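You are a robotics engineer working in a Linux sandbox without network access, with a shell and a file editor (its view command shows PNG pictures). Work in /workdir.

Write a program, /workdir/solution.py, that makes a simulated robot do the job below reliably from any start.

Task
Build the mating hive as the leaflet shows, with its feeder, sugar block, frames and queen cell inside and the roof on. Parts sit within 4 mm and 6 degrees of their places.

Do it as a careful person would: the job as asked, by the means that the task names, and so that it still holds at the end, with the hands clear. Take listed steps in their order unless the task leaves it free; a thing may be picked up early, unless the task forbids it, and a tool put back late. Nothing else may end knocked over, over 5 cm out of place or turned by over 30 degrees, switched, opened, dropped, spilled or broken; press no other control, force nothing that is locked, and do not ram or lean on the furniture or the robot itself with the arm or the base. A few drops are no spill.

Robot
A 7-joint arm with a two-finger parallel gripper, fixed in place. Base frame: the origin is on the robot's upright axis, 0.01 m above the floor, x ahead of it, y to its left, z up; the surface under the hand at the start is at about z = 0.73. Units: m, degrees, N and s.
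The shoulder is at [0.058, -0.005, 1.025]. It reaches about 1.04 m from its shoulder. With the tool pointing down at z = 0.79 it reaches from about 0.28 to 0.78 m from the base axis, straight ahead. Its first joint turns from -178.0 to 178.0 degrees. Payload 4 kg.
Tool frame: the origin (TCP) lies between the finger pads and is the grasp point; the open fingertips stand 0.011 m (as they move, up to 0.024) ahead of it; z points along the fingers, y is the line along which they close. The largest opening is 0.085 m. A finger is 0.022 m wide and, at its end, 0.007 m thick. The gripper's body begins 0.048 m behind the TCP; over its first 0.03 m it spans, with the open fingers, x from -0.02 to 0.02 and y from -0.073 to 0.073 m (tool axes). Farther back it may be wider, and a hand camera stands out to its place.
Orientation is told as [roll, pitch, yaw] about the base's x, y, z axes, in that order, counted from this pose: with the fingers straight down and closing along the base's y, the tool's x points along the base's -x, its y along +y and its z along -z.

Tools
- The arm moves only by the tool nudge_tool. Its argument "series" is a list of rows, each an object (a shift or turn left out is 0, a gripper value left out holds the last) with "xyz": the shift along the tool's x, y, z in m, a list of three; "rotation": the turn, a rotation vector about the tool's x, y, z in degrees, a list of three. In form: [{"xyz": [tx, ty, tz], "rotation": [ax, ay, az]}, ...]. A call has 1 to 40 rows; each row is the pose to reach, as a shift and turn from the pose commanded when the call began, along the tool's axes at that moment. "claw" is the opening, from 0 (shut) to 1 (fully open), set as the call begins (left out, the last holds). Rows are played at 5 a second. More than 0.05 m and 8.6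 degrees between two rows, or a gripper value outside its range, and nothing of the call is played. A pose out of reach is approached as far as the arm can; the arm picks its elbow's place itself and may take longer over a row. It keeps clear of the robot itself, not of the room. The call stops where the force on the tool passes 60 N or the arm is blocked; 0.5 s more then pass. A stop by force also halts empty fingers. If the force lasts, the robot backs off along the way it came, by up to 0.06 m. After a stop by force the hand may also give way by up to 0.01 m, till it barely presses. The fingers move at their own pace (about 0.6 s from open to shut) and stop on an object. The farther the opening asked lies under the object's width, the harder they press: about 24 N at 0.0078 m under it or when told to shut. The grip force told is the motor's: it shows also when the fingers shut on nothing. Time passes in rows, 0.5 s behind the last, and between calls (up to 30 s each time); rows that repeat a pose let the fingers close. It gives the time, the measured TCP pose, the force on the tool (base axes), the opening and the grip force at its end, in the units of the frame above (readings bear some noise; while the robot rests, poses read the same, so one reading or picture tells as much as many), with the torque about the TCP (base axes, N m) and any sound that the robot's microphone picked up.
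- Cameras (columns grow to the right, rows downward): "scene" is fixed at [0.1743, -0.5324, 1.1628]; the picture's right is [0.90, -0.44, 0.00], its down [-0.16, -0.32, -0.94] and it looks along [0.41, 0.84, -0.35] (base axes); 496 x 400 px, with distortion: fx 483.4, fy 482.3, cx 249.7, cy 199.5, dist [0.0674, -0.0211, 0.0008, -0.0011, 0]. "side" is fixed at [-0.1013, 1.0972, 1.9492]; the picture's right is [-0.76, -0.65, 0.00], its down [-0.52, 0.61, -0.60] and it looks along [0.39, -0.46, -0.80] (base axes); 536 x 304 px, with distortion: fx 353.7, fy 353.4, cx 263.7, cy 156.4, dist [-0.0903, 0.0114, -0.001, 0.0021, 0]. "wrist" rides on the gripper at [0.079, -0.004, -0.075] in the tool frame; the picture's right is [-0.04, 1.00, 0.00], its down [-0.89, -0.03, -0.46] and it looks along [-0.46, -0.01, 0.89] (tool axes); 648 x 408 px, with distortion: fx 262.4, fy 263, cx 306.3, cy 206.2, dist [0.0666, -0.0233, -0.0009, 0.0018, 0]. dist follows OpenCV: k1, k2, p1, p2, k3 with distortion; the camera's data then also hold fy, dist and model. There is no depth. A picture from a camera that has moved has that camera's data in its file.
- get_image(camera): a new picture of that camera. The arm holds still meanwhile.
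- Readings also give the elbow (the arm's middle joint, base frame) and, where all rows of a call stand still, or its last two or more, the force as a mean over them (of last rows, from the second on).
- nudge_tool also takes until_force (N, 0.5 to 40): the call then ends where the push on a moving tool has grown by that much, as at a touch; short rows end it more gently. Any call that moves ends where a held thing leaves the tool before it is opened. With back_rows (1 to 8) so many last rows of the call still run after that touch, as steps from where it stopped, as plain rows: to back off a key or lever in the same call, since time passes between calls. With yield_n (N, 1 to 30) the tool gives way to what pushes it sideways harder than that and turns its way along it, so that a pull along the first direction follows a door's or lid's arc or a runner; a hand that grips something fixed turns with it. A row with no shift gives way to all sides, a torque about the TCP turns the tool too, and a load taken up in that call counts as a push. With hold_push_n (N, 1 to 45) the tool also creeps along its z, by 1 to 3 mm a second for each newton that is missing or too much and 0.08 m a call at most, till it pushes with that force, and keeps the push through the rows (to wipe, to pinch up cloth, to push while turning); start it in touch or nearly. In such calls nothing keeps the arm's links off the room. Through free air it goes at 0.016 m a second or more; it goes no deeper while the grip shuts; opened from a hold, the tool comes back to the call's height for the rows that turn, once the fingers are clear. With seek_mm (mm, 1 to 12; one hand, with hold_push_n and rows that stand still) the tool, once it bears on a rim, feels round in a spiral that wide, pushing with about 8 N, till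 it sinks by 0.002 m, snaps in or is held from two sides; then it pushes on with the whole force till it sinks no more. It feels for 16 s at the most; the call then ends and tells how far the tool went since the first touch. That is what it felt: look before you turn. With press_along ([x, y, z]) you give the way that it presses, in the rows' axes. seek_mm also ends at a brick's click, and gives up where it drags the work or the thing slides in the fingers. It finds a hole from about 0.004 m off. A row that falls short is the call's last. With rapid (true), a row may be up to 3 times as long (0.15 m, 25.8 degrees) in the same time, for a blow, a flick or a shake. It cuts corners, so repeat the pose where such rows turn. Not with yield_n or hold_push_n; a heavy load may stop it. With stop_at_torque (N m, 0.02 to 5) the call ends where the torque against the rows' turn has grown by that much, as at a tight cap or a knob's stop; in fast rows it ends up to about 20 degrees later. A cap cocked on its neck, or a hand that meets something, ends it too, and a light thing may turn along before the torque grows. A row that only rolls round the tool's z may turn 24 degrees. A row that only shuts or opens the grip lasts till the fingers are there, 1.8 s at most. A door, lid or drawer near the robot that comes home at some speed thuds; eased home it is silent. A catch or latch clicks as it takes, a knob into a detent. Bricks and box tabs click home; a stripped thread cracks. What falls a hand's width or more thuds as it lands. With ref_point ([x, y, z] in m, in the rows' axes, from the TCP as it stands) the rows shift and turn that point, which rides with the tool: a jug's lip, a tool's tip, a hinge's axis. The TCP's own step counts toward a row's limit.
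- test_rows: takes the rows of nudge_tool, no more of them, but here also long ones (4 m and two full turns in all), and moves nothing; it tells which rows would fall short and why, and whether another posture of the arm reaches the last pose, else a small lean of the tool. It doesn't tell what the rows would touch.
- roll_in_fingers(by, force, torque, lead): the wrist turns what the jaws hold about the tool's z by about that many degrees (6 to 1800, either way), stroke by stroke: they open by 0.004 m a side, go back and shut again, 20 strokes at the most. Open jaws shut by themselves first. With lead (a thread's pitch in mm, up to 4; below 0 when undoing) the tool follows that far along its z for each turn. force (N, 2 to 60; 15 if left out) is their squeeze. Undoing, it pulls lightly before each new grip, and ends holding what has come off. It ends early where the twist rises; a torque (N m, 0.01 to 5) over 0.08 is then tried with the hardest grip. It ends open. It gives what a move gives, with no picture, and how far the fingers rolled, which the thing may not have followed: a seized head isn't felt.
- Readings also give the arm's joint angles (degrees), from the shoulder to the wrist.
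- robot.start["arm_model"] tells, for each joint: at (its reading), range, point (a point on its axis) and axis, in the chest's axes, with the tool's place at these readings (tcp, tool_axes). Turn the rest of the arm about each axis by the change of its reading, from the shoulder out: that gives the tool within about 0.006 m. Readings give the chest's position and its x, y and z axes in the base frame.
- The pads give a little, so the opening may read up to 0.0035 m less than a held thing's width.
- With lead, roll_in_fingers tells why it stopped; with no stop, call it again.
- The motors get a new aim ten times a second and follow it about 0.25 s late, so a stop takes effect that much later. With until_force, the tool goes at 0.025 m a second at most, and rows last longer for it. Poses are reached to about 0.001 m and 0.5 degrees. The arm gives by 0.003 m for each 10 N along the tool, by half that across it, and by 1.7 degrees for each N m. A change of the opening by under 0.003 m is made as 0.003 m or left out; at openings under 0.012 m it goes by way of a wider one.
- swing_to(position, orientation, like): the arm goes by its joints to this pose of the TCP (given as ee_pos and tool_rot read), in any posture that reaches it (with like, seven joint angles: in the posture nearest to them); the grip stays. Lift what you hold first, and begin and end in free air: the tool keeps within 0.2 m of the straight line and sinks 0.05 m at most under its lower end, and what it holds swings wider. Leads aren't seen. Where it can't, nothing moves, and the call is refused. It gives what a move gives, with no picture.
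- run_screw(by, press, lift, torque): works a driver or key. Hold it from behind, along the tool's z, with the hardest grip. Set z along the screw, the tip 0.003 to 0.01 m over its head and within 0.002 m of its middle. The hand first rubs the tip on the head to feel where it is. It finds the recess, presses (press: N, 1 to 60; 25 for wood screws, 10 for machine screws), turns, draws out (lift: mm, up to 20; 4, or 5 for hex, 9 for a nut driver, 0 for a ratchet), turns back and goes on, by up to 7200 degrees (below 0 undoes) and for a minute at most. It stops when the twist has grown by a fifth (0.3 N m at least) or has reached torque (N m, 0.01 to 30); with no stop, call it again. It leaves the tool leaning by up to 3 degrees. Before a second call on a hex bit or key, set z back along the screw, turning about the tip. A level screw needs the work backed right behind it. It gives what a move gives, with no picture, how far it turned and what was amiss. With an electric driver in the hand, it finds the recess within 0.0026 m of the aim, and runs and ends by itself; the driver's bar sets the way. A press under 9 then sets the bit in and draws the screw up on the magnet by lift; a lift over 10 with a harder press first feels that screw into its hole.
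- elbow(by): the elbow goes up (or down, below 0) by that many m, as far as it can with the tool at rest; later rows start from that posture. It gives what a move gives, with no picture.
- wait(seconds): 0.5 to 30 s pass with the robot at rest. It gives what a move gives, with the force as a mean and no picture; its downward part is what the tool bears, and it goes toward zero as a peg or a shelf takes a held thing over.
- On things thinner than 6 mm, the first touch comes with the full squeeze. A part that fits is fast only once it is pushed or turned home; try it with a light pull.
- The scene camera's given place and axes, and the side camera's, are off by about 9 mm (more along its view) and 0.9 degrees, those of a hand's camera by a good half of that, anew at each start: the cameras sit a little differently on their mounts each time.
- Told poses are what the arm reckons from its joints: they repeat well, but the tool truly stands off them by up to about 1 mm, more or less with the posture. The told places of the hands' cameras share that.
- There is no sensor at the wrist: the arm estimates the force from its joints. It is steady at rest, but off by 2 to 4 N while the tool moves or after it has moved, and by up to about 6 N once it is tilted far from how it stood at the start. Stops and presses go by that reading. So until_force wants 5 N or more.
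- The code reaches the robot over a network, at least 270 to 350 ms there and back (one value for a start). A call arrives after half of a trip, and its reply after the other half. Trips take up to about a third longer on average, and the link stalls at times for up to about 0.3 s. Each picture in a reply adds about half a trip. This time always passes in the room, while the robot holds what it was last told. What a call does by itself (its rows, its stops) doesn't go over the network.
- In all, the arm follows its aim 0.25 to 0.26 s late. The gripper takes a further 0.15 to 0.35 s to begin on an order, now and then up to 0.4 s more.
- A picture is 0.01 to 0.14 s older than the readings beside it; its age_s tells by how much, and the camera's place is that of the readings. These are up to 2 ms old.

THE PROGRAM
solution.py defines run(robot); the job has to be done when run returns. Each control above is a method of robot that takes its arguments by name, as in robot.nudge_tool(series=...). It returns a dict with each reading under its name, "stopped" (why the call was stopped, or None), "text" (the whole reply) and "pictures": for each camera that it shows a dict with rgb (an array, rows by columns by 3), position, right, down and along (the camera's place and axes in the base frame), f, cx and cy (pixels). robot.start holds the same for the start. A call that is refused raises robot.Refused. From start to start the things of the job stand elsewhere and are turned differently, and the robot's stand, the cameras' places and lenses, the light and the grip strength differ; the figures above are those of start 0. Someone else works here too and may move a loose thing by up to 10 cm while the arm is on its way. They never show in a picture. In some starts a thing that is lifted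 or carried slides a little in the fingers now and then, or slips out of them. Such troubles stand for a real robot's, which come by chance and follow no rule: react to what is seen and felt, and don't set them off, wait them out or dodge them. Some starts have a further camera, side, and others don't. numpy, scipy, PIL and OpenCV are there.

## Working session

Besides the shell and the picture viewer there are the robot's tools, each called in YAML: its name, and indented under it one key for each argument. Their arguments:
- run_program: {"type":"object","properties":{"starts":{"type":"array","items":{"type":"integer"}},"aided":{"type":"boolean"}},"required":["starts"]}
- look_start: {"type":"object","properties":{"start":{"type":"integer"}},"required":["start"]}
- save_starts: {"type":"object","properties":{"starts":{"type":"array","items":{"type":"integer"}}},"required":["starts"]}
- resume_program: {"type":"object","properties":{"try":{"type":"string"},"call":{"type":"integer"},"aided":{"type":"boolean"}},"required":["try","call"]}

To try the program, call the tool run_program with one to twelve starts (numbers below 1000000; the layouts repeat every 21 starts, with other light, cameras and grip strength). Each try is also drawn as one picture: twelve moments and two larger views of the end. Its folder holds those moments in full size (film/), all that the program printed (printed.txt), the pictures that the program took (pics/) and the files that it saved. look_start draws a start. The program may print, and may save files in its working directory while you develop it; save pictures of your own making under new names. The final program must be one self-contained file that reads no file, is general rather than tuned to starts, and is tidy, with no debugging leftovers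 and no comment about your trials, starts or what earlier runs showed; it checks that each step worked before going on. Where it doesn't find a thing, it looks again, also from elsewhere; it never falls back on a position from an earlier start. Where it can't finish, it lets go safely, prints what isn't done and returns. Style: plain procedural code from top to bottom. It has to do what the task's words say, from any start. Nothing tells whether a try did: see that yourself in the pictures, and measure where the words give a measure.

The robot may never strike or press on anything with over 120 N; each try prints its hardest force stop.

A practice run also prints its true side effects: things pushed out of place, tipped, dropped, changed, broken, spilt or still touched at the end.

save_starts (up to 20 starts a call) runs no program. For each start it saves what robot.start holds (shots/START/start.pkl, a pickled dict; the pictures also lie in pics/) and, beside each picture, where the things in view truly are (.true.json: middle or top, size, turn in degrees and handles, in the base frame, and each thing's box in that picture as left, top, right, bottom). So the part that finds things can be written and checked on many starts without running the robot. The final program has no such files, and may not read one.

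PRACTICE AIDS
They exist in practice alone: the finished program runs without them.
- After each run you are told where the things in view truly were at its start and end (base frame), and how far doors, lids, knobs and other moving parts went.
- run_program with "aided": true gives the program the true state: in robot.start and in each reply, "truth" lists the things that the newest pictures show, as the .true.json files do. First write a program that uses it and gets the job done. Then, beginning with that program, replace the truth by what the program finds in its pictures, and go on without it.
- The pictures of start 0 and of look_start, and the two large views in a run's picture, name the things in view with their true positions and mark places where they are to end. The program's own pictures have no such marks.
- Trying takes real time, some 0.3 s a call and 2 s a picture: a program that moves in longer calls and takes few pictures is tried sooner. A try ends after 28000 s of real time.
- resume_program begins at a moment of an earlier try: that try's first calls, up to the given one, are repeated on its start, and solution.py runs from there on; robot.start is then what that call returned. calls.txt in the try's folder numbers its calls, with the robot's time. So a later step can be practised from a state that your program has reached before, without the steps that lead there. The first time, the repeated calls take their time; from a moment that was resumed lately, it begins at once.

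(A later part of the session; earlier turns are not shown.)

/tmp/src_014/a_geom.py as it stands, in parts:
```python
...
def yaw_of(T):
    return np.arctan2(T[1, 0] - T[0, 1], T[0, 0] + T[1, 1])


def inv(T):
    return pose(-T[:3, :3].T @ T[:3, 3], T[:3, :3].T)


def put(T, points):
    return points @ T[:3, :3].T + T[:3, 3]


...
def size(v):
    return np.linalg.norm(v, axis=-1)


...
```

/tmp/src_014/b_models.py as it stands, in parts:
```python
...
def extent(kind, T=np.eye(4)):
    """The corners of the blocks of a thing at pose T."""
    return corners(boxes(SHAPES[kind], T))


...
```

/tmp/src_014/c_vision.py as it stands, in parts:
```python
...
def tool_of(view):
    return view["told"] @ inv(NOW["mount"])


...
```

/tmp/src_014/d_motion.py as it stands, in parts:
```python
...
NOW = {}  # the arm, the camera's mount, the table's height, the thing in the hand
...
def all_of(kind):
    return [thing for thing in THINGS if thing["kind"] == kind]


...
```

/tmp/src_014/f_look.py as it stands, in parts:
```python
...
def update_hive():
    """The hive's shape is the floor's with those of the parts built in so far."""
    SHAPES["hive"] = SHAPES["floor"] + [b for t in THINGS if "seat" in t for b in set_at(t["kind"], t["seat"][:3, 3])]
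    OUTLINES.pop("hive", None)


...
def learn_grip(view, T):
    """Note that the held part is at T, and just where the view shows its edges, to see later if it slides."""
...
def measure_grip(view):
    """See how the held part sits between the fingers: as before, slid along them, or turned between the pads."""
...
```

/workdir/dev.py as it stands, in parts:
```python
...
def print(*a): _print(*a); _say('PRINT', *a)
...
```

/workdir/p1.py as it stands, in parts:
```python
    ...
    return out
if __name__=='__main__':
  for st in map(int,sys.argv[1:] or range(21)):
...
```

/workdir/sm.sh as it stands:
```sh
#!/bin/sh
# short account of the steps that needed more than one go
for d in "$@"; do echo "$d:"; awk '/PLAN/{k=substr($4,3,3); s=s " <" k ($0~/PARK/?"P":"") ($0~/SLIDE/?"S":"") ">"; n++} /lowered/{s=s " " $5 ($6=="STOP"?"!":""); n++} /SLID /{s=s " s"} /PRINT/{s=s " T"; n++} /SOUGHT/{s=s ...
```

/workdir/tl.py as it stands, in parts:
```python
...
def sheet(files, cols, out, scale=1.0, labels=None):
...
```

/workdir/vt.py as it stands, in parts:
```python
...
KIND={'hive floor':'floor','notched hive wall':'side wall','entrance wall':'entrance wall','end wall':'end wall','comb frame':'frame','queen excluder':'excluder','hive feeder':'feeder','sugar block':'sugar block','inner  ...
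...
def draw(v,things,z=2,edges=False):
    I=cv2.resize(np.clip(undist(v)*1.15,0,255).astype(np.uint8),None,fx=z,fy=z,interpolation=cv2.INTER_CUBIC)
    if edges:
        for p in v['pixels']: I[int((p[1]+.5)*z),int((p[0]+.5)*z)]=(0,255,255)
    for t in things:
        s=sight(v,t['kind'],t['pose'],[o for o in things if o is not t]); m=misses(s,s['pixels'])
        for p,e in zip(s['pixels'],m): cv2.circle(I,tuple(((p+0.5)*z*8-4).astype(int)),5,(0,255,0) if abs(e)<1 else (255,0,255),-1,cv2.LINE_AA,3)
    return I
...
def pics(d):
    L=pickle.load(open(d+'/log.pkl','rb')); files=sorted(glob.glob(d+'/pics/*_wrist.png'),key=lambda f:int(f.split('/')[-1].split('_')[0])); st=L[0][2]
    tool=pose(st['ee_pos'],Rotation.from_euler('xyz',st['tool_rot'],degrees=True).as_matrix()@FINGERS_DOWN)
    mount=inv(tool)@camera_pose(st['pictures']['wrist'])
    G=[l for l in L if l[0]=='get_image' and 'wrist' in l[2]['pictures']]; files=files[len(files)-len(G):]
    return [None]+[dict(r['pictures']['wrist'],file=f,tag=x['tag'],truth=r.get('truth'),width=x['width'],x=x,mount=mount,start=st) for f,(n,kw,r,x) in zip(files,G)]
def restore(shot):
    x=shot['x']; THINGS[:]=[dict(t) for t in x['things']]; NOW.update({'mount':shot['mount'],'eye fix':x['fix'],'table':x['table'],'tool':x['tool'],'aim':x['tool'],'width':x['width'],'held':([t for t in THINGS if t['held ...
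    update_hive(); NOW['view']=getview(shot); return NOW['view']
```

```bash
cd /workdir && python - <<'E'
import re
s=open('vt.py').read()
s=s.replace("    update_hive(); NOW['view']","    NOW['skyline']=NOW['table']+0.14\n    update_hive(); NOW['view']")
open('vt.py','w').write(s)
E
cat > t.py <<'E'
from vt import *
P=pics('runs/014_start47')
ims=[]
for k in (46,47,48,50):
    v=restore(P[k]); h=NOW['held'] or all_of('entrance wall')[0]
    T=[t for t in v['truth'] if t['name']=='entrance wall']
    print(k, [(np.array(t['centre'])*1e3,t['tilt'],t['foot_top_z']) for t in T], extent('entrance wall',h['pose']).mean(0)*1e3, NOW['tool'][:3,3]*1e3)
    ims.append(draw(v,[],z=1))
tl.sheet(ims,2,'v/a.png')
E
python t.py
```

```text
46 [(array([620., 412., 791.]), 0, [0.741, 0.841])] [619.68 412.72 791.81] [615.8 411.  847. ]
47 [(array([720., -72., 938.]), 0, [0.888, 0.988])] [719.84 -71.5  938.22] [716.  -71.6 993.6]
48 [(array([ 763., -115.,  918.]), 0, [0.868, 0.969])] [ 762.52 -113.85  918.75] [ 758.7 -113.9  974.1]
50 [(array([ 764., -116.,  897.]), 3, [0.844, 0.949])] [ 762.48 -115.1   894.42] [ 757.4 -114.8  952.4]
```

View /workdir/v/a.png

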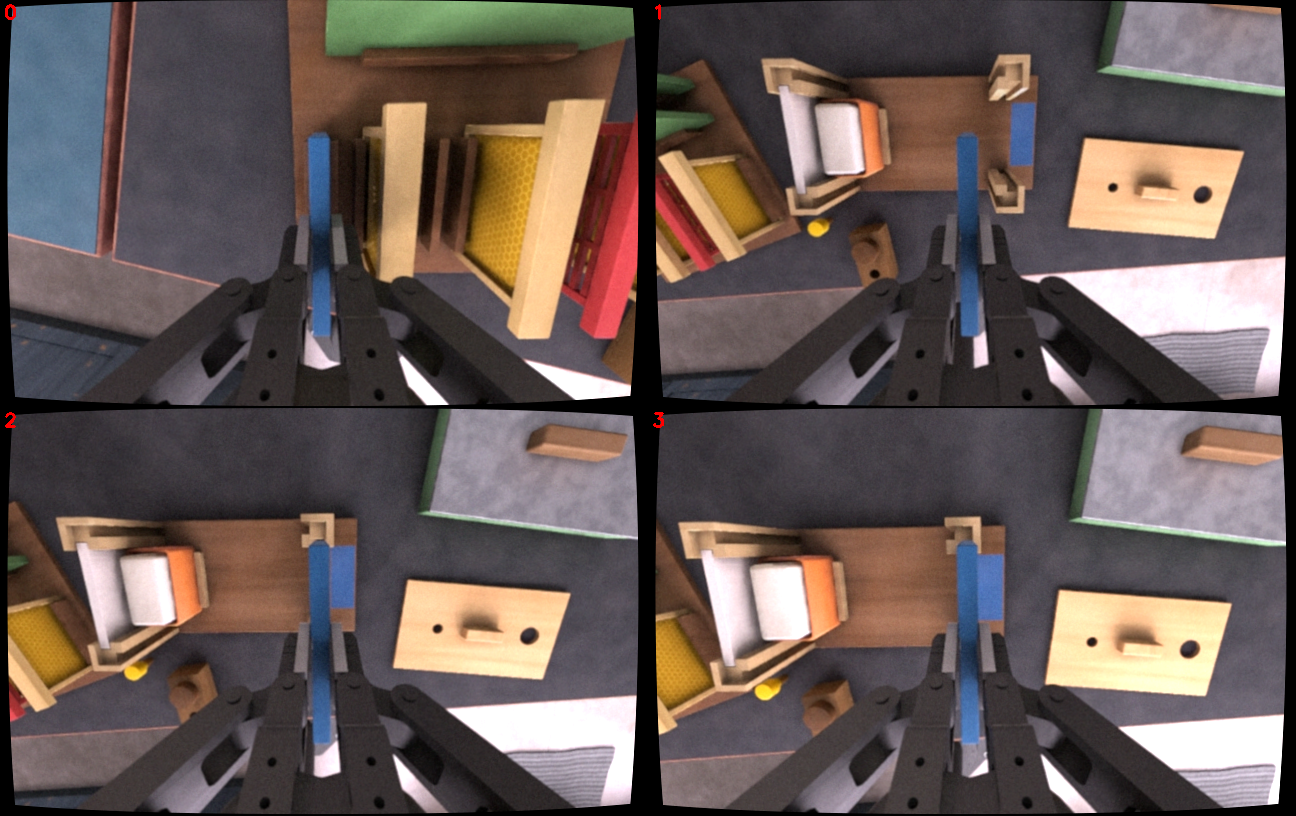

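```bash
cd /workdir && cat > t.py <<'E'
from vt import *
np.set_printoptions(precision=1,floatmode='fixed')
INV={v:k for k,v in KIND.items()}
for d in sorted(glob.glob('runs/01[34]_*')):
    P=pics(d); prev=None
    for k in range(1,len(P)-1):
        s=P[k]; H=[t for t in s['x']['things'] if t['held']]
        N=[t for t in P[k+1]['x']['things'] if t['held']]
        if not N: prev=None; continue
        h=N[0]; tool=s['x']['tool']; E=tool@h['grip']; c=extent(h['kind'],E); c=(c.max(0)+c.min(0))/2
        T=[t for t in s['truth'] or [] if t['name']==INV[h['kind']]]
        if not T: continue
        t=min(T,key=lambda t:size(np.array(t['centre'])-c))
        g=put(inv(tool),np.array(t['centre']))*1e3; e=put(inv(tool),c)*1e3
        et=np.degrees(np.arccos(min(1,E[2,2])))
        if not H: prev=None
        if prev is not None and (size(g-prev[0])>2.2 or size(e-prev[1])>1.5 or abs((t['tilt']-et)-(prev[2]))>1.4):
            print(d[-2:],k,h['kind'][:8],'true',g-prev[0],'est',e-prev[1],'tilt true %d est %.1f'%(t['tilt'],et),'down',-tool[2,:3])
        prev=(g,e,t['tilt']-et)
E
python t.py
```

```text
42 107 cover true [0.2 0.9 0.5] est [-0.0  0.0  8.0] tilt true 14 est 14.3 down [0.1 0.2 1.0]
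42 108 cover true [-0.1 -1.0 -0.2] est [ 0.1 -0.1 -7.9] tilt true 0 est 0.4 down [-0.0  0.0  1.0]
43 134 roof true [-0.6 -0.4 -1.8] est [0.0 0.6 4.7] tilt true 5 est 5.1 down [-0.1 -0.1  1.0]
43 135 roof true [ 0.5 -0.1  0.6] est [ 0.1 -0.4 -4.7] tilt true 1 est 0.3 down [-0.1 -0.0  1.0]
45 131 roof true [ 1.6 -0.3 -0.8] est [-2.1 -0.1 11.8] tilt true 15 est 14.8 down [-0.0 -0.2  1.0]
45 132 roof true [-0.8  0.7 -0.6] est [  2.0  -0.0 -11.6] tilt true 0 est 0.4 down [-0.2  0.0  1.0]
46 107 cover true [-0.4  0.7  5.2] est [-0.1 -0.2  6.4] tilt true 0 est 0.2 down [0.0 0.0 1.0]
46 134 roof true [-1.3 -0.7 -1.5] est [-2.7  0.3  7.3] tilt true 11 est 10.5 down [-0.3 -0.2  0.9]
46 135 roof true [-0.4  0.4  3.9] est [ 2.4 -0.2 -2.6] tilt true 1 est 0.5 down [-0.3  0.0  0.9]
44 26 sugar bl true [-1.3 -2.4  0.6] est [-0.0  0.1 -0.1] tilt true 0 est 0.1 down [0.0 0.0 1.0]
44 62 side wal true [-2.3  1.1 -1.4] est [-0.0  0.1  0.0] tilt true 0 est 0.4 down [-0.4 -0.0  0.9]
44 134 roof true [ 0.4  1.2 -0.4] est [-3.3 -0.8  8.9] tilt true 14 est 14.0 down [-0.3  0.2  0.9]
44 135 roof true [-0.5  0.2 -0.6] est [ 3.3  0.6 -8.8] tilt true 0 est 0.3 down [-0.3  0.0  0.9]
47 14 feeder true [0.9 2.5 0.2] est [-0.1  0.1  0.2] tilt true 0 est 0.2 down [-0.1 -0.0  1.0]
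47 48 entrance true [0.2 0.7 0.6] est [-2.5 -0.0  2.2] tilt true 0 est 2.0 down [-0.3  0.0  1.0]
47 49 entrance true [-0.1  0.1 -0.7] est [0.0 0.1 0.1] tilt true 2 est 0.3 down [-0.3 -0.0  1.0]
47 66 entrance true [-0.9 -0.4  2.1] est [ 1.7 -0.0  0.8] tilt true 2 est 2.0 down [-0.3  0.0  1.0]
47 73 entrance true [-1.4 -1.2  6.1] est [-0.7  0.3  5.4] tilt true 1 est 0.2 down [-0.3 -0.0  1.0]
47 95 side wal true [-0.1  0.7 -0.8] est [0.0 0.0 0.0] tilt true 1 est 0.2 down [-0.5 -0.0  0.9]
47 127 frame true [-0.6 -0.6  5.7] est [-1.0  0.2  3.9] tilt true 1 est 0.5 down [-0.2  0.0  1.0]
47 196 roof true [0.3 1.6 1.4] est [-3.0 -0.0  1.6] tilt true 5 est 5.2 down [-0.7  0.0  0.7]
47 197 roof true [-0.1 -1.5 -1.0] est [ 2.9  0.1 -1.1] tilt true 0 est 0.6 down [-0.8 -0.0  0.6]
47 205 roof true [-1.0 -0.1  2.1] est [-0.2  0.0 -2.9] tilt true 4 est 0.4 down [-0.2 -0.0  1.0]
47 206 roof true [ 0.9 -0.6  3.8] est [-1.6 -0.1 13.3] tilt true 3 est 3.7 down [-0.2 -0.0  1.0]
47 207 roof true [-0.1  0.0  0.1] est [ 1.3 -0.0 -1.7] tilt true 1 est 0.8 down [-0.3 -0.0  1.0]
48 141 queen ce true [0.9 0.2 0.1] est [-0.4 -1.0  0.3] tilt true 3 est 0.2 down [-0.3  0.0  1.0]
49 32 end wall true [ 1.3  0.7 -2.0] est [ 0.0  0.1 -0.0] tilt true 0 est 0.2 down [-0.3  0.0  1.0]
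49 57 side wal true [-1.8 -2.0 -0.7] est [ 0.1  0.4 -0.0] tilt true 0 est 0.2 down [-0.0  0.0  1.0]
49 79 side wal true [-4.9 -0.2  3.5] est [-3.4  0.2  4.2] tilt true 43 est 43.0 down [-0.3  0.7  0.7]
49 164 roof true [-0.7  0.2  2.9] est [-0.6 -0.1  3.5] tilt true 1 est 0.4 down [-0.2  0.0  1.0]
50 128 queen ce true [-0.6  0.6  0.1] est [-1.6 -0.1  2.3] tilt true 0 est 0.2 down [-0.0 -0.0  1.0]
50 130 queen ce true [ 0.1 -0.0  1.3] est [ 0.5 -0.2 -1.5] tilt true 1 est 0.3 down [-0.0  0.0  1.0]
50 137 roof true [-0.2 -0.6  0.1] est [0.4 0.5 7.8] tilt true 8 est 8.0 down [-0.1 -0.1  1.0]
50 138 roof true [-0.3  0.4  0.2] est [-0.4 -0.5 -7.1] tilt true 1 est 0.6 down [-0.0  0.0  1.0]
51 41 entrance true [-0.1 -1.1  5.9] est [ 0.1 -0.0  4.7] tilt true 0 est 0.4 down [-0.0  0.0  1.0]
51 136 roof true [-0.3  0.5 -1.1] est [-5.1  0.0 10.9] tilt true 28 est 27.4 down [-0.4  0.5  0.8]
51 137 roof true [-2.0 -0.4  5.4] est [ 3.4  0.0 -7.2] tilt true 0 est 0.1 down [-0.4  0.0  0.9]
52 50 side wal true [0.6 0.2 5.3] est [-0.5  0.5  5.7] tilt true 0 est 0.2 down [-0.1  0.0  1.0]
52 67 side wal true [-3.3  0.4  5.0] est [-0.1  0.3  3.0] tilt true 0 est 0.4 down [-0.5 -0.0  0.9]
52 94 frame true [-0.5 -0.3  5.5] est [-0.1 -0.2  5.7] tilt true 0 est 0.5 down [-0.0 -0.0  1.0]
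52 112 cover true [ 1.3  0.3 -0.6] est [0.1 0.3 7.8] tilt true 15 est 15.4 down [-0.0  0.3  1.0]
52 113 cover true [-0.4 -0.2 -0.2] est [ 0.1  0.0 -7.1] tilt true 1 est 0.7 down [-0.0  0.0  1.0]
52 139 roof true [-3.2 -0.0  4.7] est [-5.0 -0.2  6.3] tilt true 3 est 4.4 down [-0.6  0.0  0.8]
52 140 roof true [-0.6 -0.5 -0.4] est [ 1.0 -0.0 -0.6] tilt true 2 est 2.0 down [-0.7  0.0  0.7]
52 158 roof true [ 0.6 -0.1  1.0] est [-0.4  0.2 12.1] tilt true 19 est 18.8 down [0.0 0.3 0.9]
52 159 roof true [ 1.0 -0.5  2.7] est [ 0.1  0.2 -8.1] tilt true 0 est 0.2 down [ 0.0 -0.0  1.0]
52 168 roof true [-0.4 -0.8  0.7] est [-0.1 -0.1 12.0] tilt true 20 est 19.9 down [0.0 0.3 0.9]
52 169 roof true [ 0.2  1.0 -0.6] est [  0.1   0.2 -11.7] tilt true 1 est 0.7 down [ 0.0 -0.0  1.0]
52 177 roof true [0.0 0.5 0.5] est [-0.2 -0.1 12.0] tilt true 19 est 19.5 down [0.0 0.3 0.9]
52 178 roof true [ 0.8  0.1 -0.4] est [  0.2   0.2 -11.8] tilt true 1 est 0.5 down [-0.0 -0.0  1.0]
53 34 end wall true [-0.5  1.6 -0.2] est [-3.3  0.1  2.6] tilt true 0 est 1.5 down [ 0.0 -0.0  1.0]
53 35 end wall true [-0.5 -0.5 -0.1] est [ 0.7 -0.1 -0.6] tilt true 1 est 0.6 down [-0.0 -0.0  1.0]
54 52 side wal true [-0.0  1.8 -1.2] est [-0.3  1.6  0.2] tilt true 3 est 0.6 down [-0.2  0.0  1.0]
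54 57 side wal true [ 0.0  0.3 -0.6] est [-0.2  0.3 -0.1] tilt true 4 est 0.4 down [-0.2 -0.0  1.0]
54 58 side wal true [-1.3  0.1 -0.3] est [-0.0  0.2  0.2] tilt true 3 est 1.0 down [-0.2 -0.0  1.0]
54 61 side wal true [-0.4  0.3  0.0] est [-1.2  0.6 -2.0] tilt true 3 est 2.1 down [-0.2 -0.0  1.0]
54 62 side wal true [ 0.4  0.2 -0.5] est [ 0.3  0.5 -0.2] tilt true 3 est 0.3 down [-0.2  0.0  1.0]
54 64 side wal true [ 0.3 -1.1 -0.0] est [-0.2  0.5  0.0] tilt true 2 est 0.9 down [-0.2  0.0  1.0]
54 67 side wal true [-2.6  0.1  0.2] est [-0.4  0.2 -0.0] tilt true 3 est 0.5 down [-0.2  0.0  1.0]
54 72 side wal true [ 0.8  0.1 -0.3] est [-0.5 -0.4 -1.0] tilt true 1 est 1.4 down [-0.2  0.0  1.0]
54 79 side wal true [-1.1 -0.6  2.6] est [-0.8 -0.1  3.1] tilt true 0 est 0.5 down [-0.2 -0.0  1.0]
54 112 frame true [-0.1  0.9  0.5] est [-1.3 -2.7  1.2] tilt true 2 est 0.1 down [-0.0 -0.0  1.0]
54 145 cover true [-1.6 -2.1  0.5] est [-0.1  0.1  6.3] tilt true 10 est 9.5 down [ 0.0 -0.2  1.0]
54 146 cover true [0.8 0.4 0.2] est [ 0.1 -0.3 -6.2] tilt true 0 est 0.4 down [-0.0  0.0  1.0]
54 172 roof true [ 0.8 -0.1 -0.4] est [-1.7 -0.8  5.3] tilt true 8 est 7.8 down [-0.3  0.1  1.0]
54 173 roof true [ 0.6 -0.2 -0.1] est [ 1.6  0.9 -5.6] tilt true 0 est 0.2 down [-0.3 -0.0  1.0]
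```

```bash
cd /workdir && ./sm.sh runs/014_start54; awk '/PLAN \(.side/{p=1} /PLACED side/{if(p)exit} p' runs/014_start54/trace.txt | grep -v "track floor\|confirm floor" | cut -c1-170 | head -50
```

```text
runs/014_start54:
  242  <sid> 94.7! 93.4 s 92.9 s 95.2 s 96.1! 96.2! T s 22.4! s 10.1 0.9 <sid> s 88.2 s -0.2
  315  <fra> T SK <fra> 76.9 0.4
  438  <cov> T SK <cov> 1.5 0.6
 129  328.6 PLAN ('side wall', 0, -59.95, 16) cost 6.2 width 50.4 tilt 10  q [ 21.7  50.7  24.3  49.1  -6.5  83.5 -53.8]
 132  335.4   confirm side wall 0.92/122/1.00 [-0.1  0.4  0.4  0.1  0.0  0.1] pic 47
 135  339.6   track side wall 0.89/136/1.00 [ 0.0  0.0  0.3  0.1 -0.0  0.0] pic 48
 137  346.0  closed 50.3 of 50.4 F [-0.8  1.3  4.2]
 138  346.0   gripped side wall 0.71/176/0.98 [ 1.6 -0.0 -0.1  0.1 -0.1  0.0] pic 49
 141  354.7   grip 156 0.52 0.54 0.55  pic 50
 144  360.3   grip 156 0.54 0.55 0.55  pic 51
 144  360.3  aim [ 0.7  0.0 -0.3 -0.0 -0.0  0.0] arm [-0.1 -0.2  0.7  0.0  0.1  0.3] F [ 0.2 -0.6  0.4]
 146  367.8   grip 155 0.33 0.32 0.40  pic 52
 146  367.8  lowered, left 94.7 STOP [-0.3 -2.7 93.9 -0.3  0.4 -0.2] arm [ 3.8 -1.1  1.6 -0.4 -0.0  0.2] F [-1.3  2.2  1.6]
 150  374.7   grip 155 0.27 0.30 0.39  pic 53
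 153  379.4   grip 155 0.36 0.35 0.42  pic 54
 153  379.4  aim [ 0.4 -0.1 -0.3  0.1 -0.2  0.2] arm [ 0.2  0.1 -0.7  0.0 -0.0  0.0] F [-0.9 -0.2  0.7]
 155  386.6   grip 155 0.25 0.25 0.36  pic 55
 155  386.6  lowered, left 93.4 free [ 0.7 -2.1 93.1 -0.2  0.2  0.2] arm [ 0.9 -1.3  4.6 -0.2  0.5 -0.0] F [-0.6  2.1  6.4]
 159  394.0   grip 156 0.22 0.29 0.37 SLID 2 [-2.2  0.4  0.6 -0.1 -1.4  0.4] pic 56
 162  398.8   grip 156 0.38 0.39 0.39  pic 57
 162  398.8  aim [ 0.2 -0.2 -0.5 -0.1 -0.1  0.2] arm [ 0.0 -0.1  0.1  0.2  0.1  0.1] F [-0.9  0.7  0.8]
 164  406.1   grip 154 0.27 0.28 0.37  pic 58
 164  406.1  lowered, left 92.9 free [-1.5 -1.6 91.5 -0.4  0.8  0.2] arm [ 0.4 -0.2  3.6 -0.4  0.7 -0.1] F [-0.5  1.5  4.2]
 168  414.0   grip 155 0.30 0.31 0.38  pic 59
 171  419.5   grip 155 0.28 0.28 0.40  pic 60
 171  419.5  aim [ 0.3 -0.2 -0.4 -0.0 -0.0  0.0] arm [ 0.1  0.4  0.8 -0.2 -0.1 -0.2] F [ 0.1 -0.3  0.8]
 173  426.6   grip 154 0.27 0.31 0.42 SLID 2 [-3.0  0.5 -2.4 -0.1 -2.2  0.4] pic 61
 173  426.6  lowered, left 95.2 free [-4.2  5.1 93.7  1.9  0.7 -0.5] arm [-0.0 -0.4  4.3 -0.4  0.6 -0.2] F [-2.1  1.2  6.4]
 177  432.9   grip 155 0.33 0.41 0.43 SLID 1 [ 0.4  0.3 -0.1 -0.1  0.4  0.1] pic 62
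 180  436.8   grip 155 0.45 0.46 0.46  pic 63
 180  436.8  aim [-0.0 -0.2  0.4 -0.0 -0.0  0.0] arm [-0.5 -0.2 -0.6 -0.2  0.1 -0.1] F [-1.3  0.5 -1.0]
 182  443.7   grip 155 0.40 0.40 0.45  pic 64
 182  443.7  lowered, left 96.1 STOP [-5.8 -0.4 94.7 -0.4  0.8 -0.0] arm [ 0.4  0.7  0.3 -0.4  0.7 -0.1] F [-1.0  0.3  0.7]
 186  449.5   grip 155 0.42 0.47 0.49  pic 65
 189  453.6   grip 155 0.41 0.42 0.47  pic 66
 189  453.6  aim [ 0.2  0.2  0.5  0.1  0.1 -0.0] arm [-0.0 -0.3 -1.0  0.1  0.2  0.0] F [-1.4 -0.9  0.4]
 191  460.7   grip 155 0.39 0.43 0.44  pic 67
 191  460.7  lowered, left 96.2 STOP [-3.8 -3.0 95.4 -0.3  0.4 -0.2] arm [ 1.1 -0.4  0.4 -0.3  0.6 -0.1] F [-0.9  0.3  1.8]
 192  464.3 PRINT side wall: the side wall doesn't go in; trying again
 195  469.6   grip 155 0.46 0.47 0.44  pic 68
 195  469.6   confirm stand 0.73/258/0.96 [ 0.0 -0.3  0.0  0.0 -0.0  0.0] pic 68
 198  479.2   grip 155 0.50 0.51 0.53  pic 69
 198  479.2   track stand 0.72/394/0.92 [-0.1  0.0 -0.1  0.0 -0.1 -0.0] pic 69
 198  479.2  aim [ 0.2  0.0 -0.3  0.0  0.1 -0.0] arm [ 0.1  0.4 -1.1  0.0 -0.3  0.3] F [-1.4 -0.4 -0.6]
 200  483.6   grip 155 0.46 0.56 0.53 SLID 1 [-0.7 -0.1 -0.2  0.0 -0.5  0.0] pic 70
 200  483.6   track stand 0.72/413/0.92 [ 0.3  0.2 -0.2  0.1 -0.1  0.0] pic 70
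 200  483.6  lowered, left 22.4 STOP [ 2.2  1.1 21.1  0.3 -0.8  0.4] arm [ 0.0  0.3 -0.0 -0.4 -0.2 -0.0] F [-0.6 -0.8  1.6]
 204  490.7   grip 155 0.47 0.48 0.56  pic 71
 204  490.7   confirm stand 0.71/262/0.96 [ 0.1 -0.1  0.2 -0.0  0.0  0.1] pic 71
 207  500.8   grip 155 0.47 0.52 0.62 SLID 2 [-1.8 -0.4 -1.2 -0.1 -1.5 -0.2] pic 72
 207  500.8   track stand 0.72/403/0.91 [-0.2  0.3 -0.3 -0.0 -0.1 -0.0] pic 72
 207  500.8  aim [-0.2  0.5 -1.4 -1.5 -0.1 -0.2] arm [-0.1  0.0  0.5 -0.2  0.1  0.3] F [ 0.1 -0.4 -0.7]
 209  502.6   grip 155 0.64 0.65 0.67  pic 73
```

```bash
cd /workdir && cat > t1.py <<'E'
from vt import *
P=pics(sys.argv[1]); INV={v:k for k,v in KIND.items()}
ims=[]
for k in map(int,sys.argv[3:]):
    v=restore(P[k]); h=NOW['held'] or all_of(sys.argv[2])[0]
    T=[t for t in v['truth'] or [] if t['name']==INV[sys.argv[2]]]
    e=extent(h['kind']); c=put(h['pose'],(e.max(0)+e.min(0))/2)
    print(k, [(np.array(t['centre'])*1e3,t['tilt'],t['yaw'],t['foot_top_z']) for t in T], c*1e3, '%.1f'%np.degrees(yaw_of(h['pose'])))
    ims.append(draw(v,[],z=1))
tl.sheet(ims,2,'v/a.png')
E
python t1.py runs/014_start54 "side wall" 50 51 52 57
```

```text
50 [(array([611.,  58., 972.]), 0, 118.0, [0.921, 1.022]), (array([645., 486., 794.]), 0, 102.0, [0.744, 0.844])] [611.49  58.66 971.21] 118.3
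51 [(array([703., 149., 923.]), 0, 119.0, [0.873, 0.974]), (array([645., 486., 794.]), 0, 102.0, [0.744, 0.844])] [703.65 150.19 922.22] 118.8
52 [(array([704., 151., 898.]), 3, 118.0, [0.844, 0.952]), (array([645., 486., 794.]), 0, 102.0, [0.744, 0.844])] [704.04 153.88 896.07] 118.7
57 [(array([705., 148., 925.]), 4, 119.0, [0.87, 0.98]), (array([645., 486., 794.]), 0, 102.0, [0.744, 0.844])] [703.38 150.5  921.61] 118.6
```

View /workdir/v/a.png

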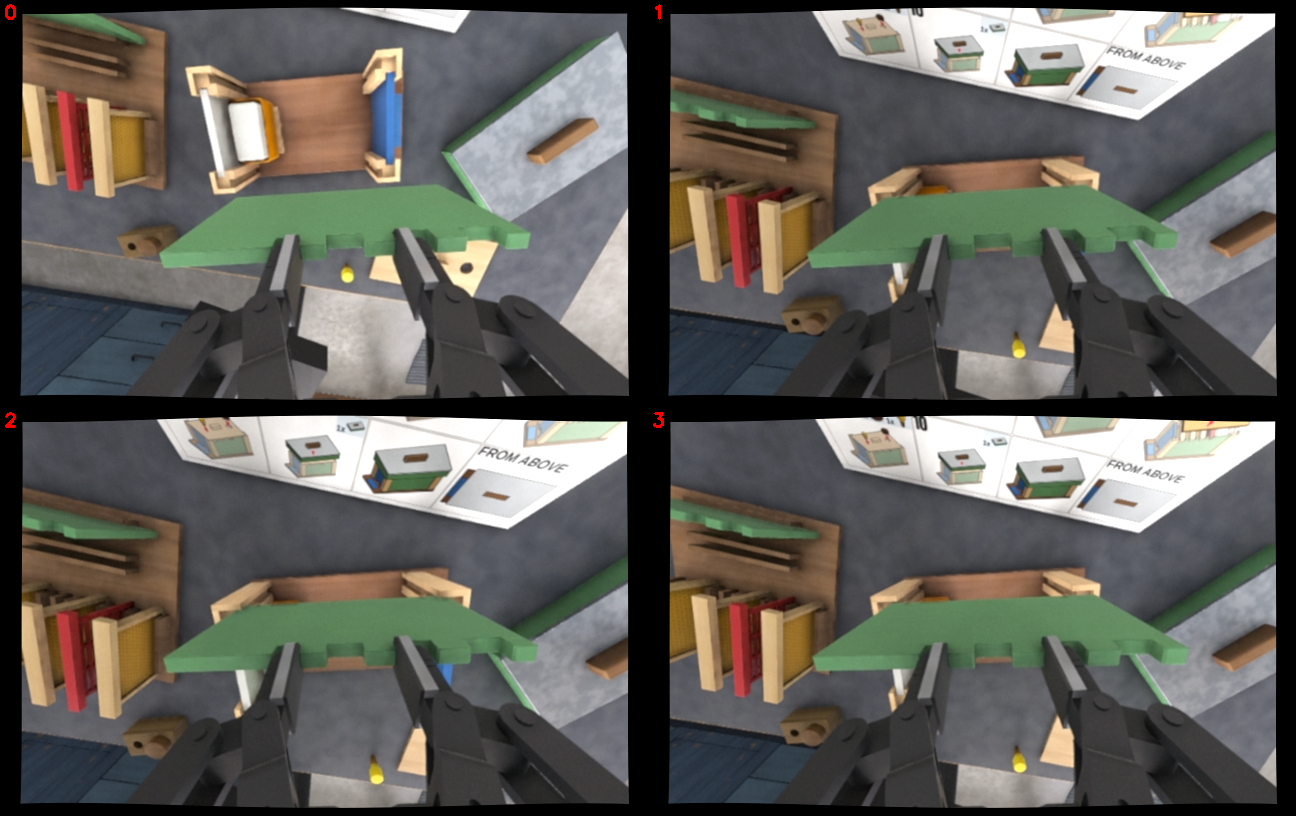

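```bash
cd /workdir && cat > g3.py <<'E'
from vt import *
from multiprocessing import Pool
np.set_printoptions(precision=1,floatmode='fixed')
INV={v:k for k,v in KIND.items()}
LAST={}
def trace(w,*a): LAST['a']=a
def one(d):
    P=pics(d); out=[]; h=None
    for k in range(1,len(P)-1):
        s=P[k]; H=[t for t in s['x']['things'] if t['held']]; N=[t for t in P[k+1]['x']['things'] if t['held']]
        if not H and not N: continue
        v=restore(s); tool=tool_of(v)
        if not H:
            h=dict(N[0]); NOW['held']=h; learn_grip(v,tool@h['grip']); base=None; LAST['a']=([],0)
        else:
            NOW['held']=h; measure_grip(v)
        E=tool@h['grip']; e=extent(h['kind']); c=put(E,(e.max(0)+e.min(0))/2)
        T=[t for t in s['truth'] or [] if t['name']==INV[h['kind']]]
        if not T: continue
        t=min(T,key=lambda t:size(np.array(t['centre'])-c))
        err=(c-np.array(t['centre']))@E[:3,:3]*1e3
        if size(err)>40: continue
        if base is None: base=err
        et=np.degrees(np.arccos(min(1,E[2,2])))
        if H: out.append((d[-2:],k,h['kind'],err-base,et,t['tilt'],[round(r['sharp'],2) for r in LAST['a'][0]],LAST['a'][1],h['width']))
    return out
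if __name__=='__main__':
    R=sum(Pool(2).map(one,sys.argv[1:]),[])
    bad=[r for r in R if size(r[3])>2.3 or abs(r[4]-r[5])>1.3]
    for r in bad: print(r[0],r[1],r[2][:8],'w%d'%(r[8]*1e3),r[3],'%.1f/%d'%(r[4],r[5]),*r[6],r[7])
    print(len(R),len(bad),'rms',np.sqrt(np.mean([r[3]**2 for r in R],0)).round(3).tolist(),np.sqrt(np.mean([(r[4]-r[5])**2 for r in R])), np.bincount([r[7] for r in R]))
E
time python g3.py runs/01[34]_*
```

```text
multiprocessing.pool.RemoteTraceback: 
"""
Traceback (most recent call last):
  File "/workdir/g3.py", line 16, in one
    NOW['held']=h; measure_grip(v)
                   ~~~~~~~~~~~~^^^
  File "/workdir/src/f_look.py", line 94, in measure_grip
    trace("grip", results, best)
    ^^^^^
NameError: name 'trace' is not defined. Did you mean: 'track'? Or did you forget to import 'trace'?
"""

The above exception was the direct cause of the following exception:

Traceback (most recent call last):
  File "/workdir/g3.py", line 28, in <module>
    R=sum(Pool(2).map(one,sys.argv[1:]),[])
          ~~~~~~~~~~~^^^^^^^^^^^^^^^^^^
NameError: name 'trace' is not defined

real	0m1.582s
user	0m2.194s
sys	0m0.216s
```

```bash
cd /workdir && sed -i "s/^def one(d):/import vt; vt.trace=trace\ndef one(d):/" g3.py && time python g3.py runs/01[34]_*
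```

```text
43 127 queen ce w20 [ 1.4 -1.5 -1.3] 0.3/1 0.57 0.6 0.61 0
43 128 queen ce w20 [ 1.8 -1.4 -2.2] 0.4/1 0.4 0.5 0.56 1
45 35 end wall w8 [ 0.6 -3.4 -0.8] 1.8/0 0.47 0.49 0.62 2
45 44 entrance w8 [-0.0  3.3 -0.5] 2.3/0 0.4 0.41 0.55 2
46 128 queen ce w20 [ 0.8 -1.1 -2.2] 1.3/0 0.4 0.44 0.56 2
46 135 roof w19 [-2.3  0.2 -1.4] 0.5/1 0.6 0.74 0.79 1
46 136 roof w19 [-2.2  0.4 -1.3] 0.5/1 0.74 0.74 0.74 0
46 137 roof w19 [-2.0  0.5 -1.6] 0.4/1 0.74 0.74 0.81 0
46 138 roof w19 [-1.8  0.5 -1.7] 0.2/1 0.71 0.71 0.82 0
44 26 sugar bl w36 [-2.1 -1.4  0.7] 0.2/0 0.87 0.87 0.87 0
44 27 sugar bl w36 [-2.0 -1.8  0.2] 0.3/0 0.91 0.91 0.91 0
44 28 sugar bl w36 [-2.3 -1.5  0.1] 0.3/0 0.85 0.85 0.85 0
44 62 side wal w8 [-2.6 -0.7 -0.0] 0.4/0 0.73 0.73 0.72 0
44 65 side wal w8 [-2.3 -0.6  0.2] 0.1/0 0.7 0.7 0.7 0
47 16 feeder w46 [-2.0 -1.2 -0.2] 0.3/0 0.49 0.54 0.59 0
47 48 entrance w8 [-0.5 -2.0 -2.2] 2.0/0 0.59 0.71 0.79 2
47 49 entrance w8 [-0.0 -1.8 -3.3] 0.2/2 0.76 0.76 0.76 0
47 50 entrance w8 [-0.1 -1.5 -3.2] 1.0/3 0.78 0.78 0.78 0
47 51 entrance w8 [ 0.6 -1.6 -3.0] 0.2/2 0.67 0.67 0.71 0
47 52 entrance w8 [-0.1 -1.8 -2.6] 0.2/2 0.75 0.75 0.75 0
47 53 entrance w8 [ 0.7 -1.9 -3.1] 0.9/3 0.74 0.78 0.77 0
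47 54 entrance w8 [ 0.1 -2.2 -2.3] 0.2/2 0.64 0.71 0.73 0
47 55 entrance w8 [-0.0 -2.3 -2.7] 0.2/2 0.8 0.8 0.8 0
47 56 entrance w8 [ 0.4 -2.2 -3.0] 0.8/3 0.75 0.73 0.78 0
47 57 entrance w8 [ 0.8 -2.0 -2.3] 0.3/2 0.66 0.69 0.72 0
47 58 entrance w8 [-0.2 -1.4 -2.8] 0.3/2 0.77 0.77 0.77 0
47 59 entrance w8 [ 0.2 -1.7 -3.0] 0.8/3 0.74 0.74 0.82 0
47 60 entrance w8 [ 0.5 -2.4 -2.4] 0.1/2 0.68 0.7 0.73 0
47 61 entrance w8 [-0.3 -1.7 -2.1] 0.2/2 0.74 0.74 0.74 0
47 62 entrance w8 [ 0.0 -2.2 -2.7] 0.5/2 0.75 0.75 0.75 0
47 63 entrance w8 [ 0.4 -1.2 -2.4] 0.1/2 0.67 0.67 0.67 0
47 64 entrance w8 [-0.5 -1.8 -2.3] 0.3/2 0.76 0.76 0.77 0
47 65 entrance w8 [-0.0 -2.1 -2.7] 0.3/2 0.68 0.68 0.76 0
47 96 side wal w50 [ 0.2 -0.7 -0.1] 0.3/2 0.53 0.6 0.58 0
47 97 side wal w50 [ 0.4  0.0 -0.0] 0.6/2 0.47 0.55 0.55 1
47 205 roof w79 [-0.6  0.2  0.9] 0.3/4 0.54 0.57 0.66 0
47 206 roof w79 [-0.5 -0.7 -5.3] 3.6/3 0.57 0.58 0.74 2
47 207 roof w79 [-0.4 -0.7 -5.2] 0.8/1 0.73 0.73 0.73 0
47 208 roof w79 [-0.1 -0.8 -4.8] 0.9/1 0.68 0.7 0.7 0
47 209 roof w79 [-0.1 -0.8 -4.5] 0.7/1 0.67 0.68 0.68 0
48 141 queen ce w20 [-0.3  0.0 -0.2] 0.2/3 0.54 0.59 0.64 0
48 142 queen ce w20 [-0.2  0.1  0.0] 0.2/3 0.47 0.5 0.52 0
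48 143 queen ce w20 [-0.8  0.3  0.3] 0.2/3 0.58 0.61 0.62 0
48 144 queen ce w20 [-0.6  1.0  0.4] 0.3/3 0.54 0.56 0.58 0
49 57 side wal w9 [ 1.7 -2.4 -0.2] 0.2/0 0.6 0.61 0.61 0
49 58 side wal w9 [ 1.4 -2.4 -0.1] 0.1/0 0.49 0.48 0.47 0
49 59 side wal w9 [ 1.5 -1.7 -0.3] 0.4/0 0.47 0.47 0.45 0
49 60 side wal w9 [ 1.6 -2.6  0.4] 0.3/0 0.53 0.55 0.55 0
49 81 side wal w9 [ 1.8 -1.6 -0.1] 0.0/0 0.55 0.55 0.56 0
49 135 bung w33 [ 1.5  1.7 -1.0] 0.5/1 0.53 0.55 0.59 0
49 136 bung w33 [ 1.5  1.6 -1.0] 0.5/1 0.54 0.57 0.59 0
49 143 queen ce w20 [ 2.1  0.2 -1.0] 0.2/0 0.56 0.58 0.59 0
50 65 side wal w50 [1.3 1.0 1.0] 0.2/2 0.4 0.4 0.45 0
50 66 side wal w50 [0.9 1.0 0.7] 0.4/2 0.38 0.4 0.45 0
50 129 queen ce w20 [-1.3  0.5 -2.6] 0.3/1 0.46 0.5 0.44 0
52 67 side wal w8 [ 1.3 -1.0  3.0] 0.4/0 0.38 0.47 0.52 1
52 68 side wal w8 [ 0.9 -0.9  2.8] 0.1/0 0.46 0.42 0.59 0
52 69 side wal w8 [ 0.9 -1.0  2.4] 0.9/1 0.47 0.53 0.6 0
52 70 side wal w8 [ 1.1 -0.8  3.0] 0.1/0 0.57 0.6 0.67 0
52 139 roof w80 [ 0.1 -0.5  0.4] 4.4/3 0.16 0.43 0.57 2
53 34 end wall w9 [ 0.3  2.3 -3.0] 1.6/0 0.59 0.67 0.76 2
53 36 end wall w9 [ 0.4  0.4 -2.3] 0.3/0 0.72 0.76 0.78 0
53 37 end wall w9 [ 0.2  1.2 -2.2] 0.3/1 0.62 0.64 0.75 0
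53 56 side wal w50 [ 2.2 -0.8 -0.4] 8.6/9 0.67 0.67 0.67 0
53 59 side wal w50 [ 2.5 -0.8 -0.2] 0.2/0 0.5 0.5 0.52 0
53 76 side wal w8 [2.3 0.6 0.9] 0.4/0 0.53 0.55 0.57 0
53 77 side wal w8 [ 2.3 -0.3  0.7] 0.4/0 0.58 0.58 0.59 0
53 159 roof w79 [-1.8 -1.5  0.7] 0.5/0 0.65 0.69 0.69 0
53 161 roof w79 [-1.2 -1.6  1.3] 0.2/0 0.64 0.68 0.7 0
54 52 side wal w50 [ 0.7 -1.6 -1.5] 0.6/3 0.33 0.32 0.4 0
54 53 side wal w50 [ 1.2 -2.1 -1.6] 0.3/2 0.27 0.3 0.39 0
54 54 side wal w50 [ 1.1 -2.1 -1.0] 0.4/2 0.36 0.35 0.42 0
54 55 side wal w50 [ 2.6 -2.5 -1.3] 0.4/3 0.25 0.25 0.36 0
54 56 side wal w50 [ 2.3 -0.1 -2.2] 1.7/3 0.22 0.29 0.37 2
54 57 side wal w50 [ 2.2 -0.2 -2.6] 0.6/4 0.38 0.39 0.39 0
54 58 side wal w50 [ 1.8 -1.7 -2.8] 1.0/3 0.27 0.28 0.37 0
54 59 side wal w50 [ 1.4 -0.9 -1.8] 0.2/3 0.3 0.31 0.38 0
54 60 side wal w50 [ 1.6 -1.7 -2.3] 0.2/3 0.28 0.28 0.4 0
54 62 side wal w50 [ 0.5 -0.6 -0.5] 0.4/3 0.33 0.41 0.43 1
54 63 side wal w50 [ 1.0 -0.9 -0.8] 0.4/3 0.45 0.46 0.46 0
54 65 side wal w50 [ 0.3 -1.0 -1.1] 0.3/2 0.42 0.47 0.49 0
54 66 side wal w50 [ 0.1 -0.7 -1.2] 0.2/2 0.41 0.42 0.47 0
54 67 side wal w50 [ 0.5 -2.8 -1.1] 0.7/3 0.39 0.43 0.44 0
54 68 side wal w50 [-0.1 -1.0 -1.0] 0.3/2 0.46 0.47 0.44 0
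54 70 side wal w50 [-0.9 -1.0 -0.7] 0.7/2 0.46 0.56 0.53 1
54 71 side wal w50 [-0.3 -1.6 -1.6] 0.5/2 0.47 0.48 0.56 0
54 112 frame w18 [ 0.9 -0.8  0.1] 0.1/2 0.69 0.71 0.71 0
54 113 frame w18 [ 0.8 -0.8  0.2] 0.1/2 0.62 0.69 0.73 0
54 114 frame w18 [ 0.9 -0.5 -0.7] 0.1/2 0.81 0.83 0.83 0
877 89 rms [0.748, 0.76, 0.79] 0.6269221704346736 [830  33  14]
real	1m12.209s
user	2m11.456s
sys	0m4.259s
```

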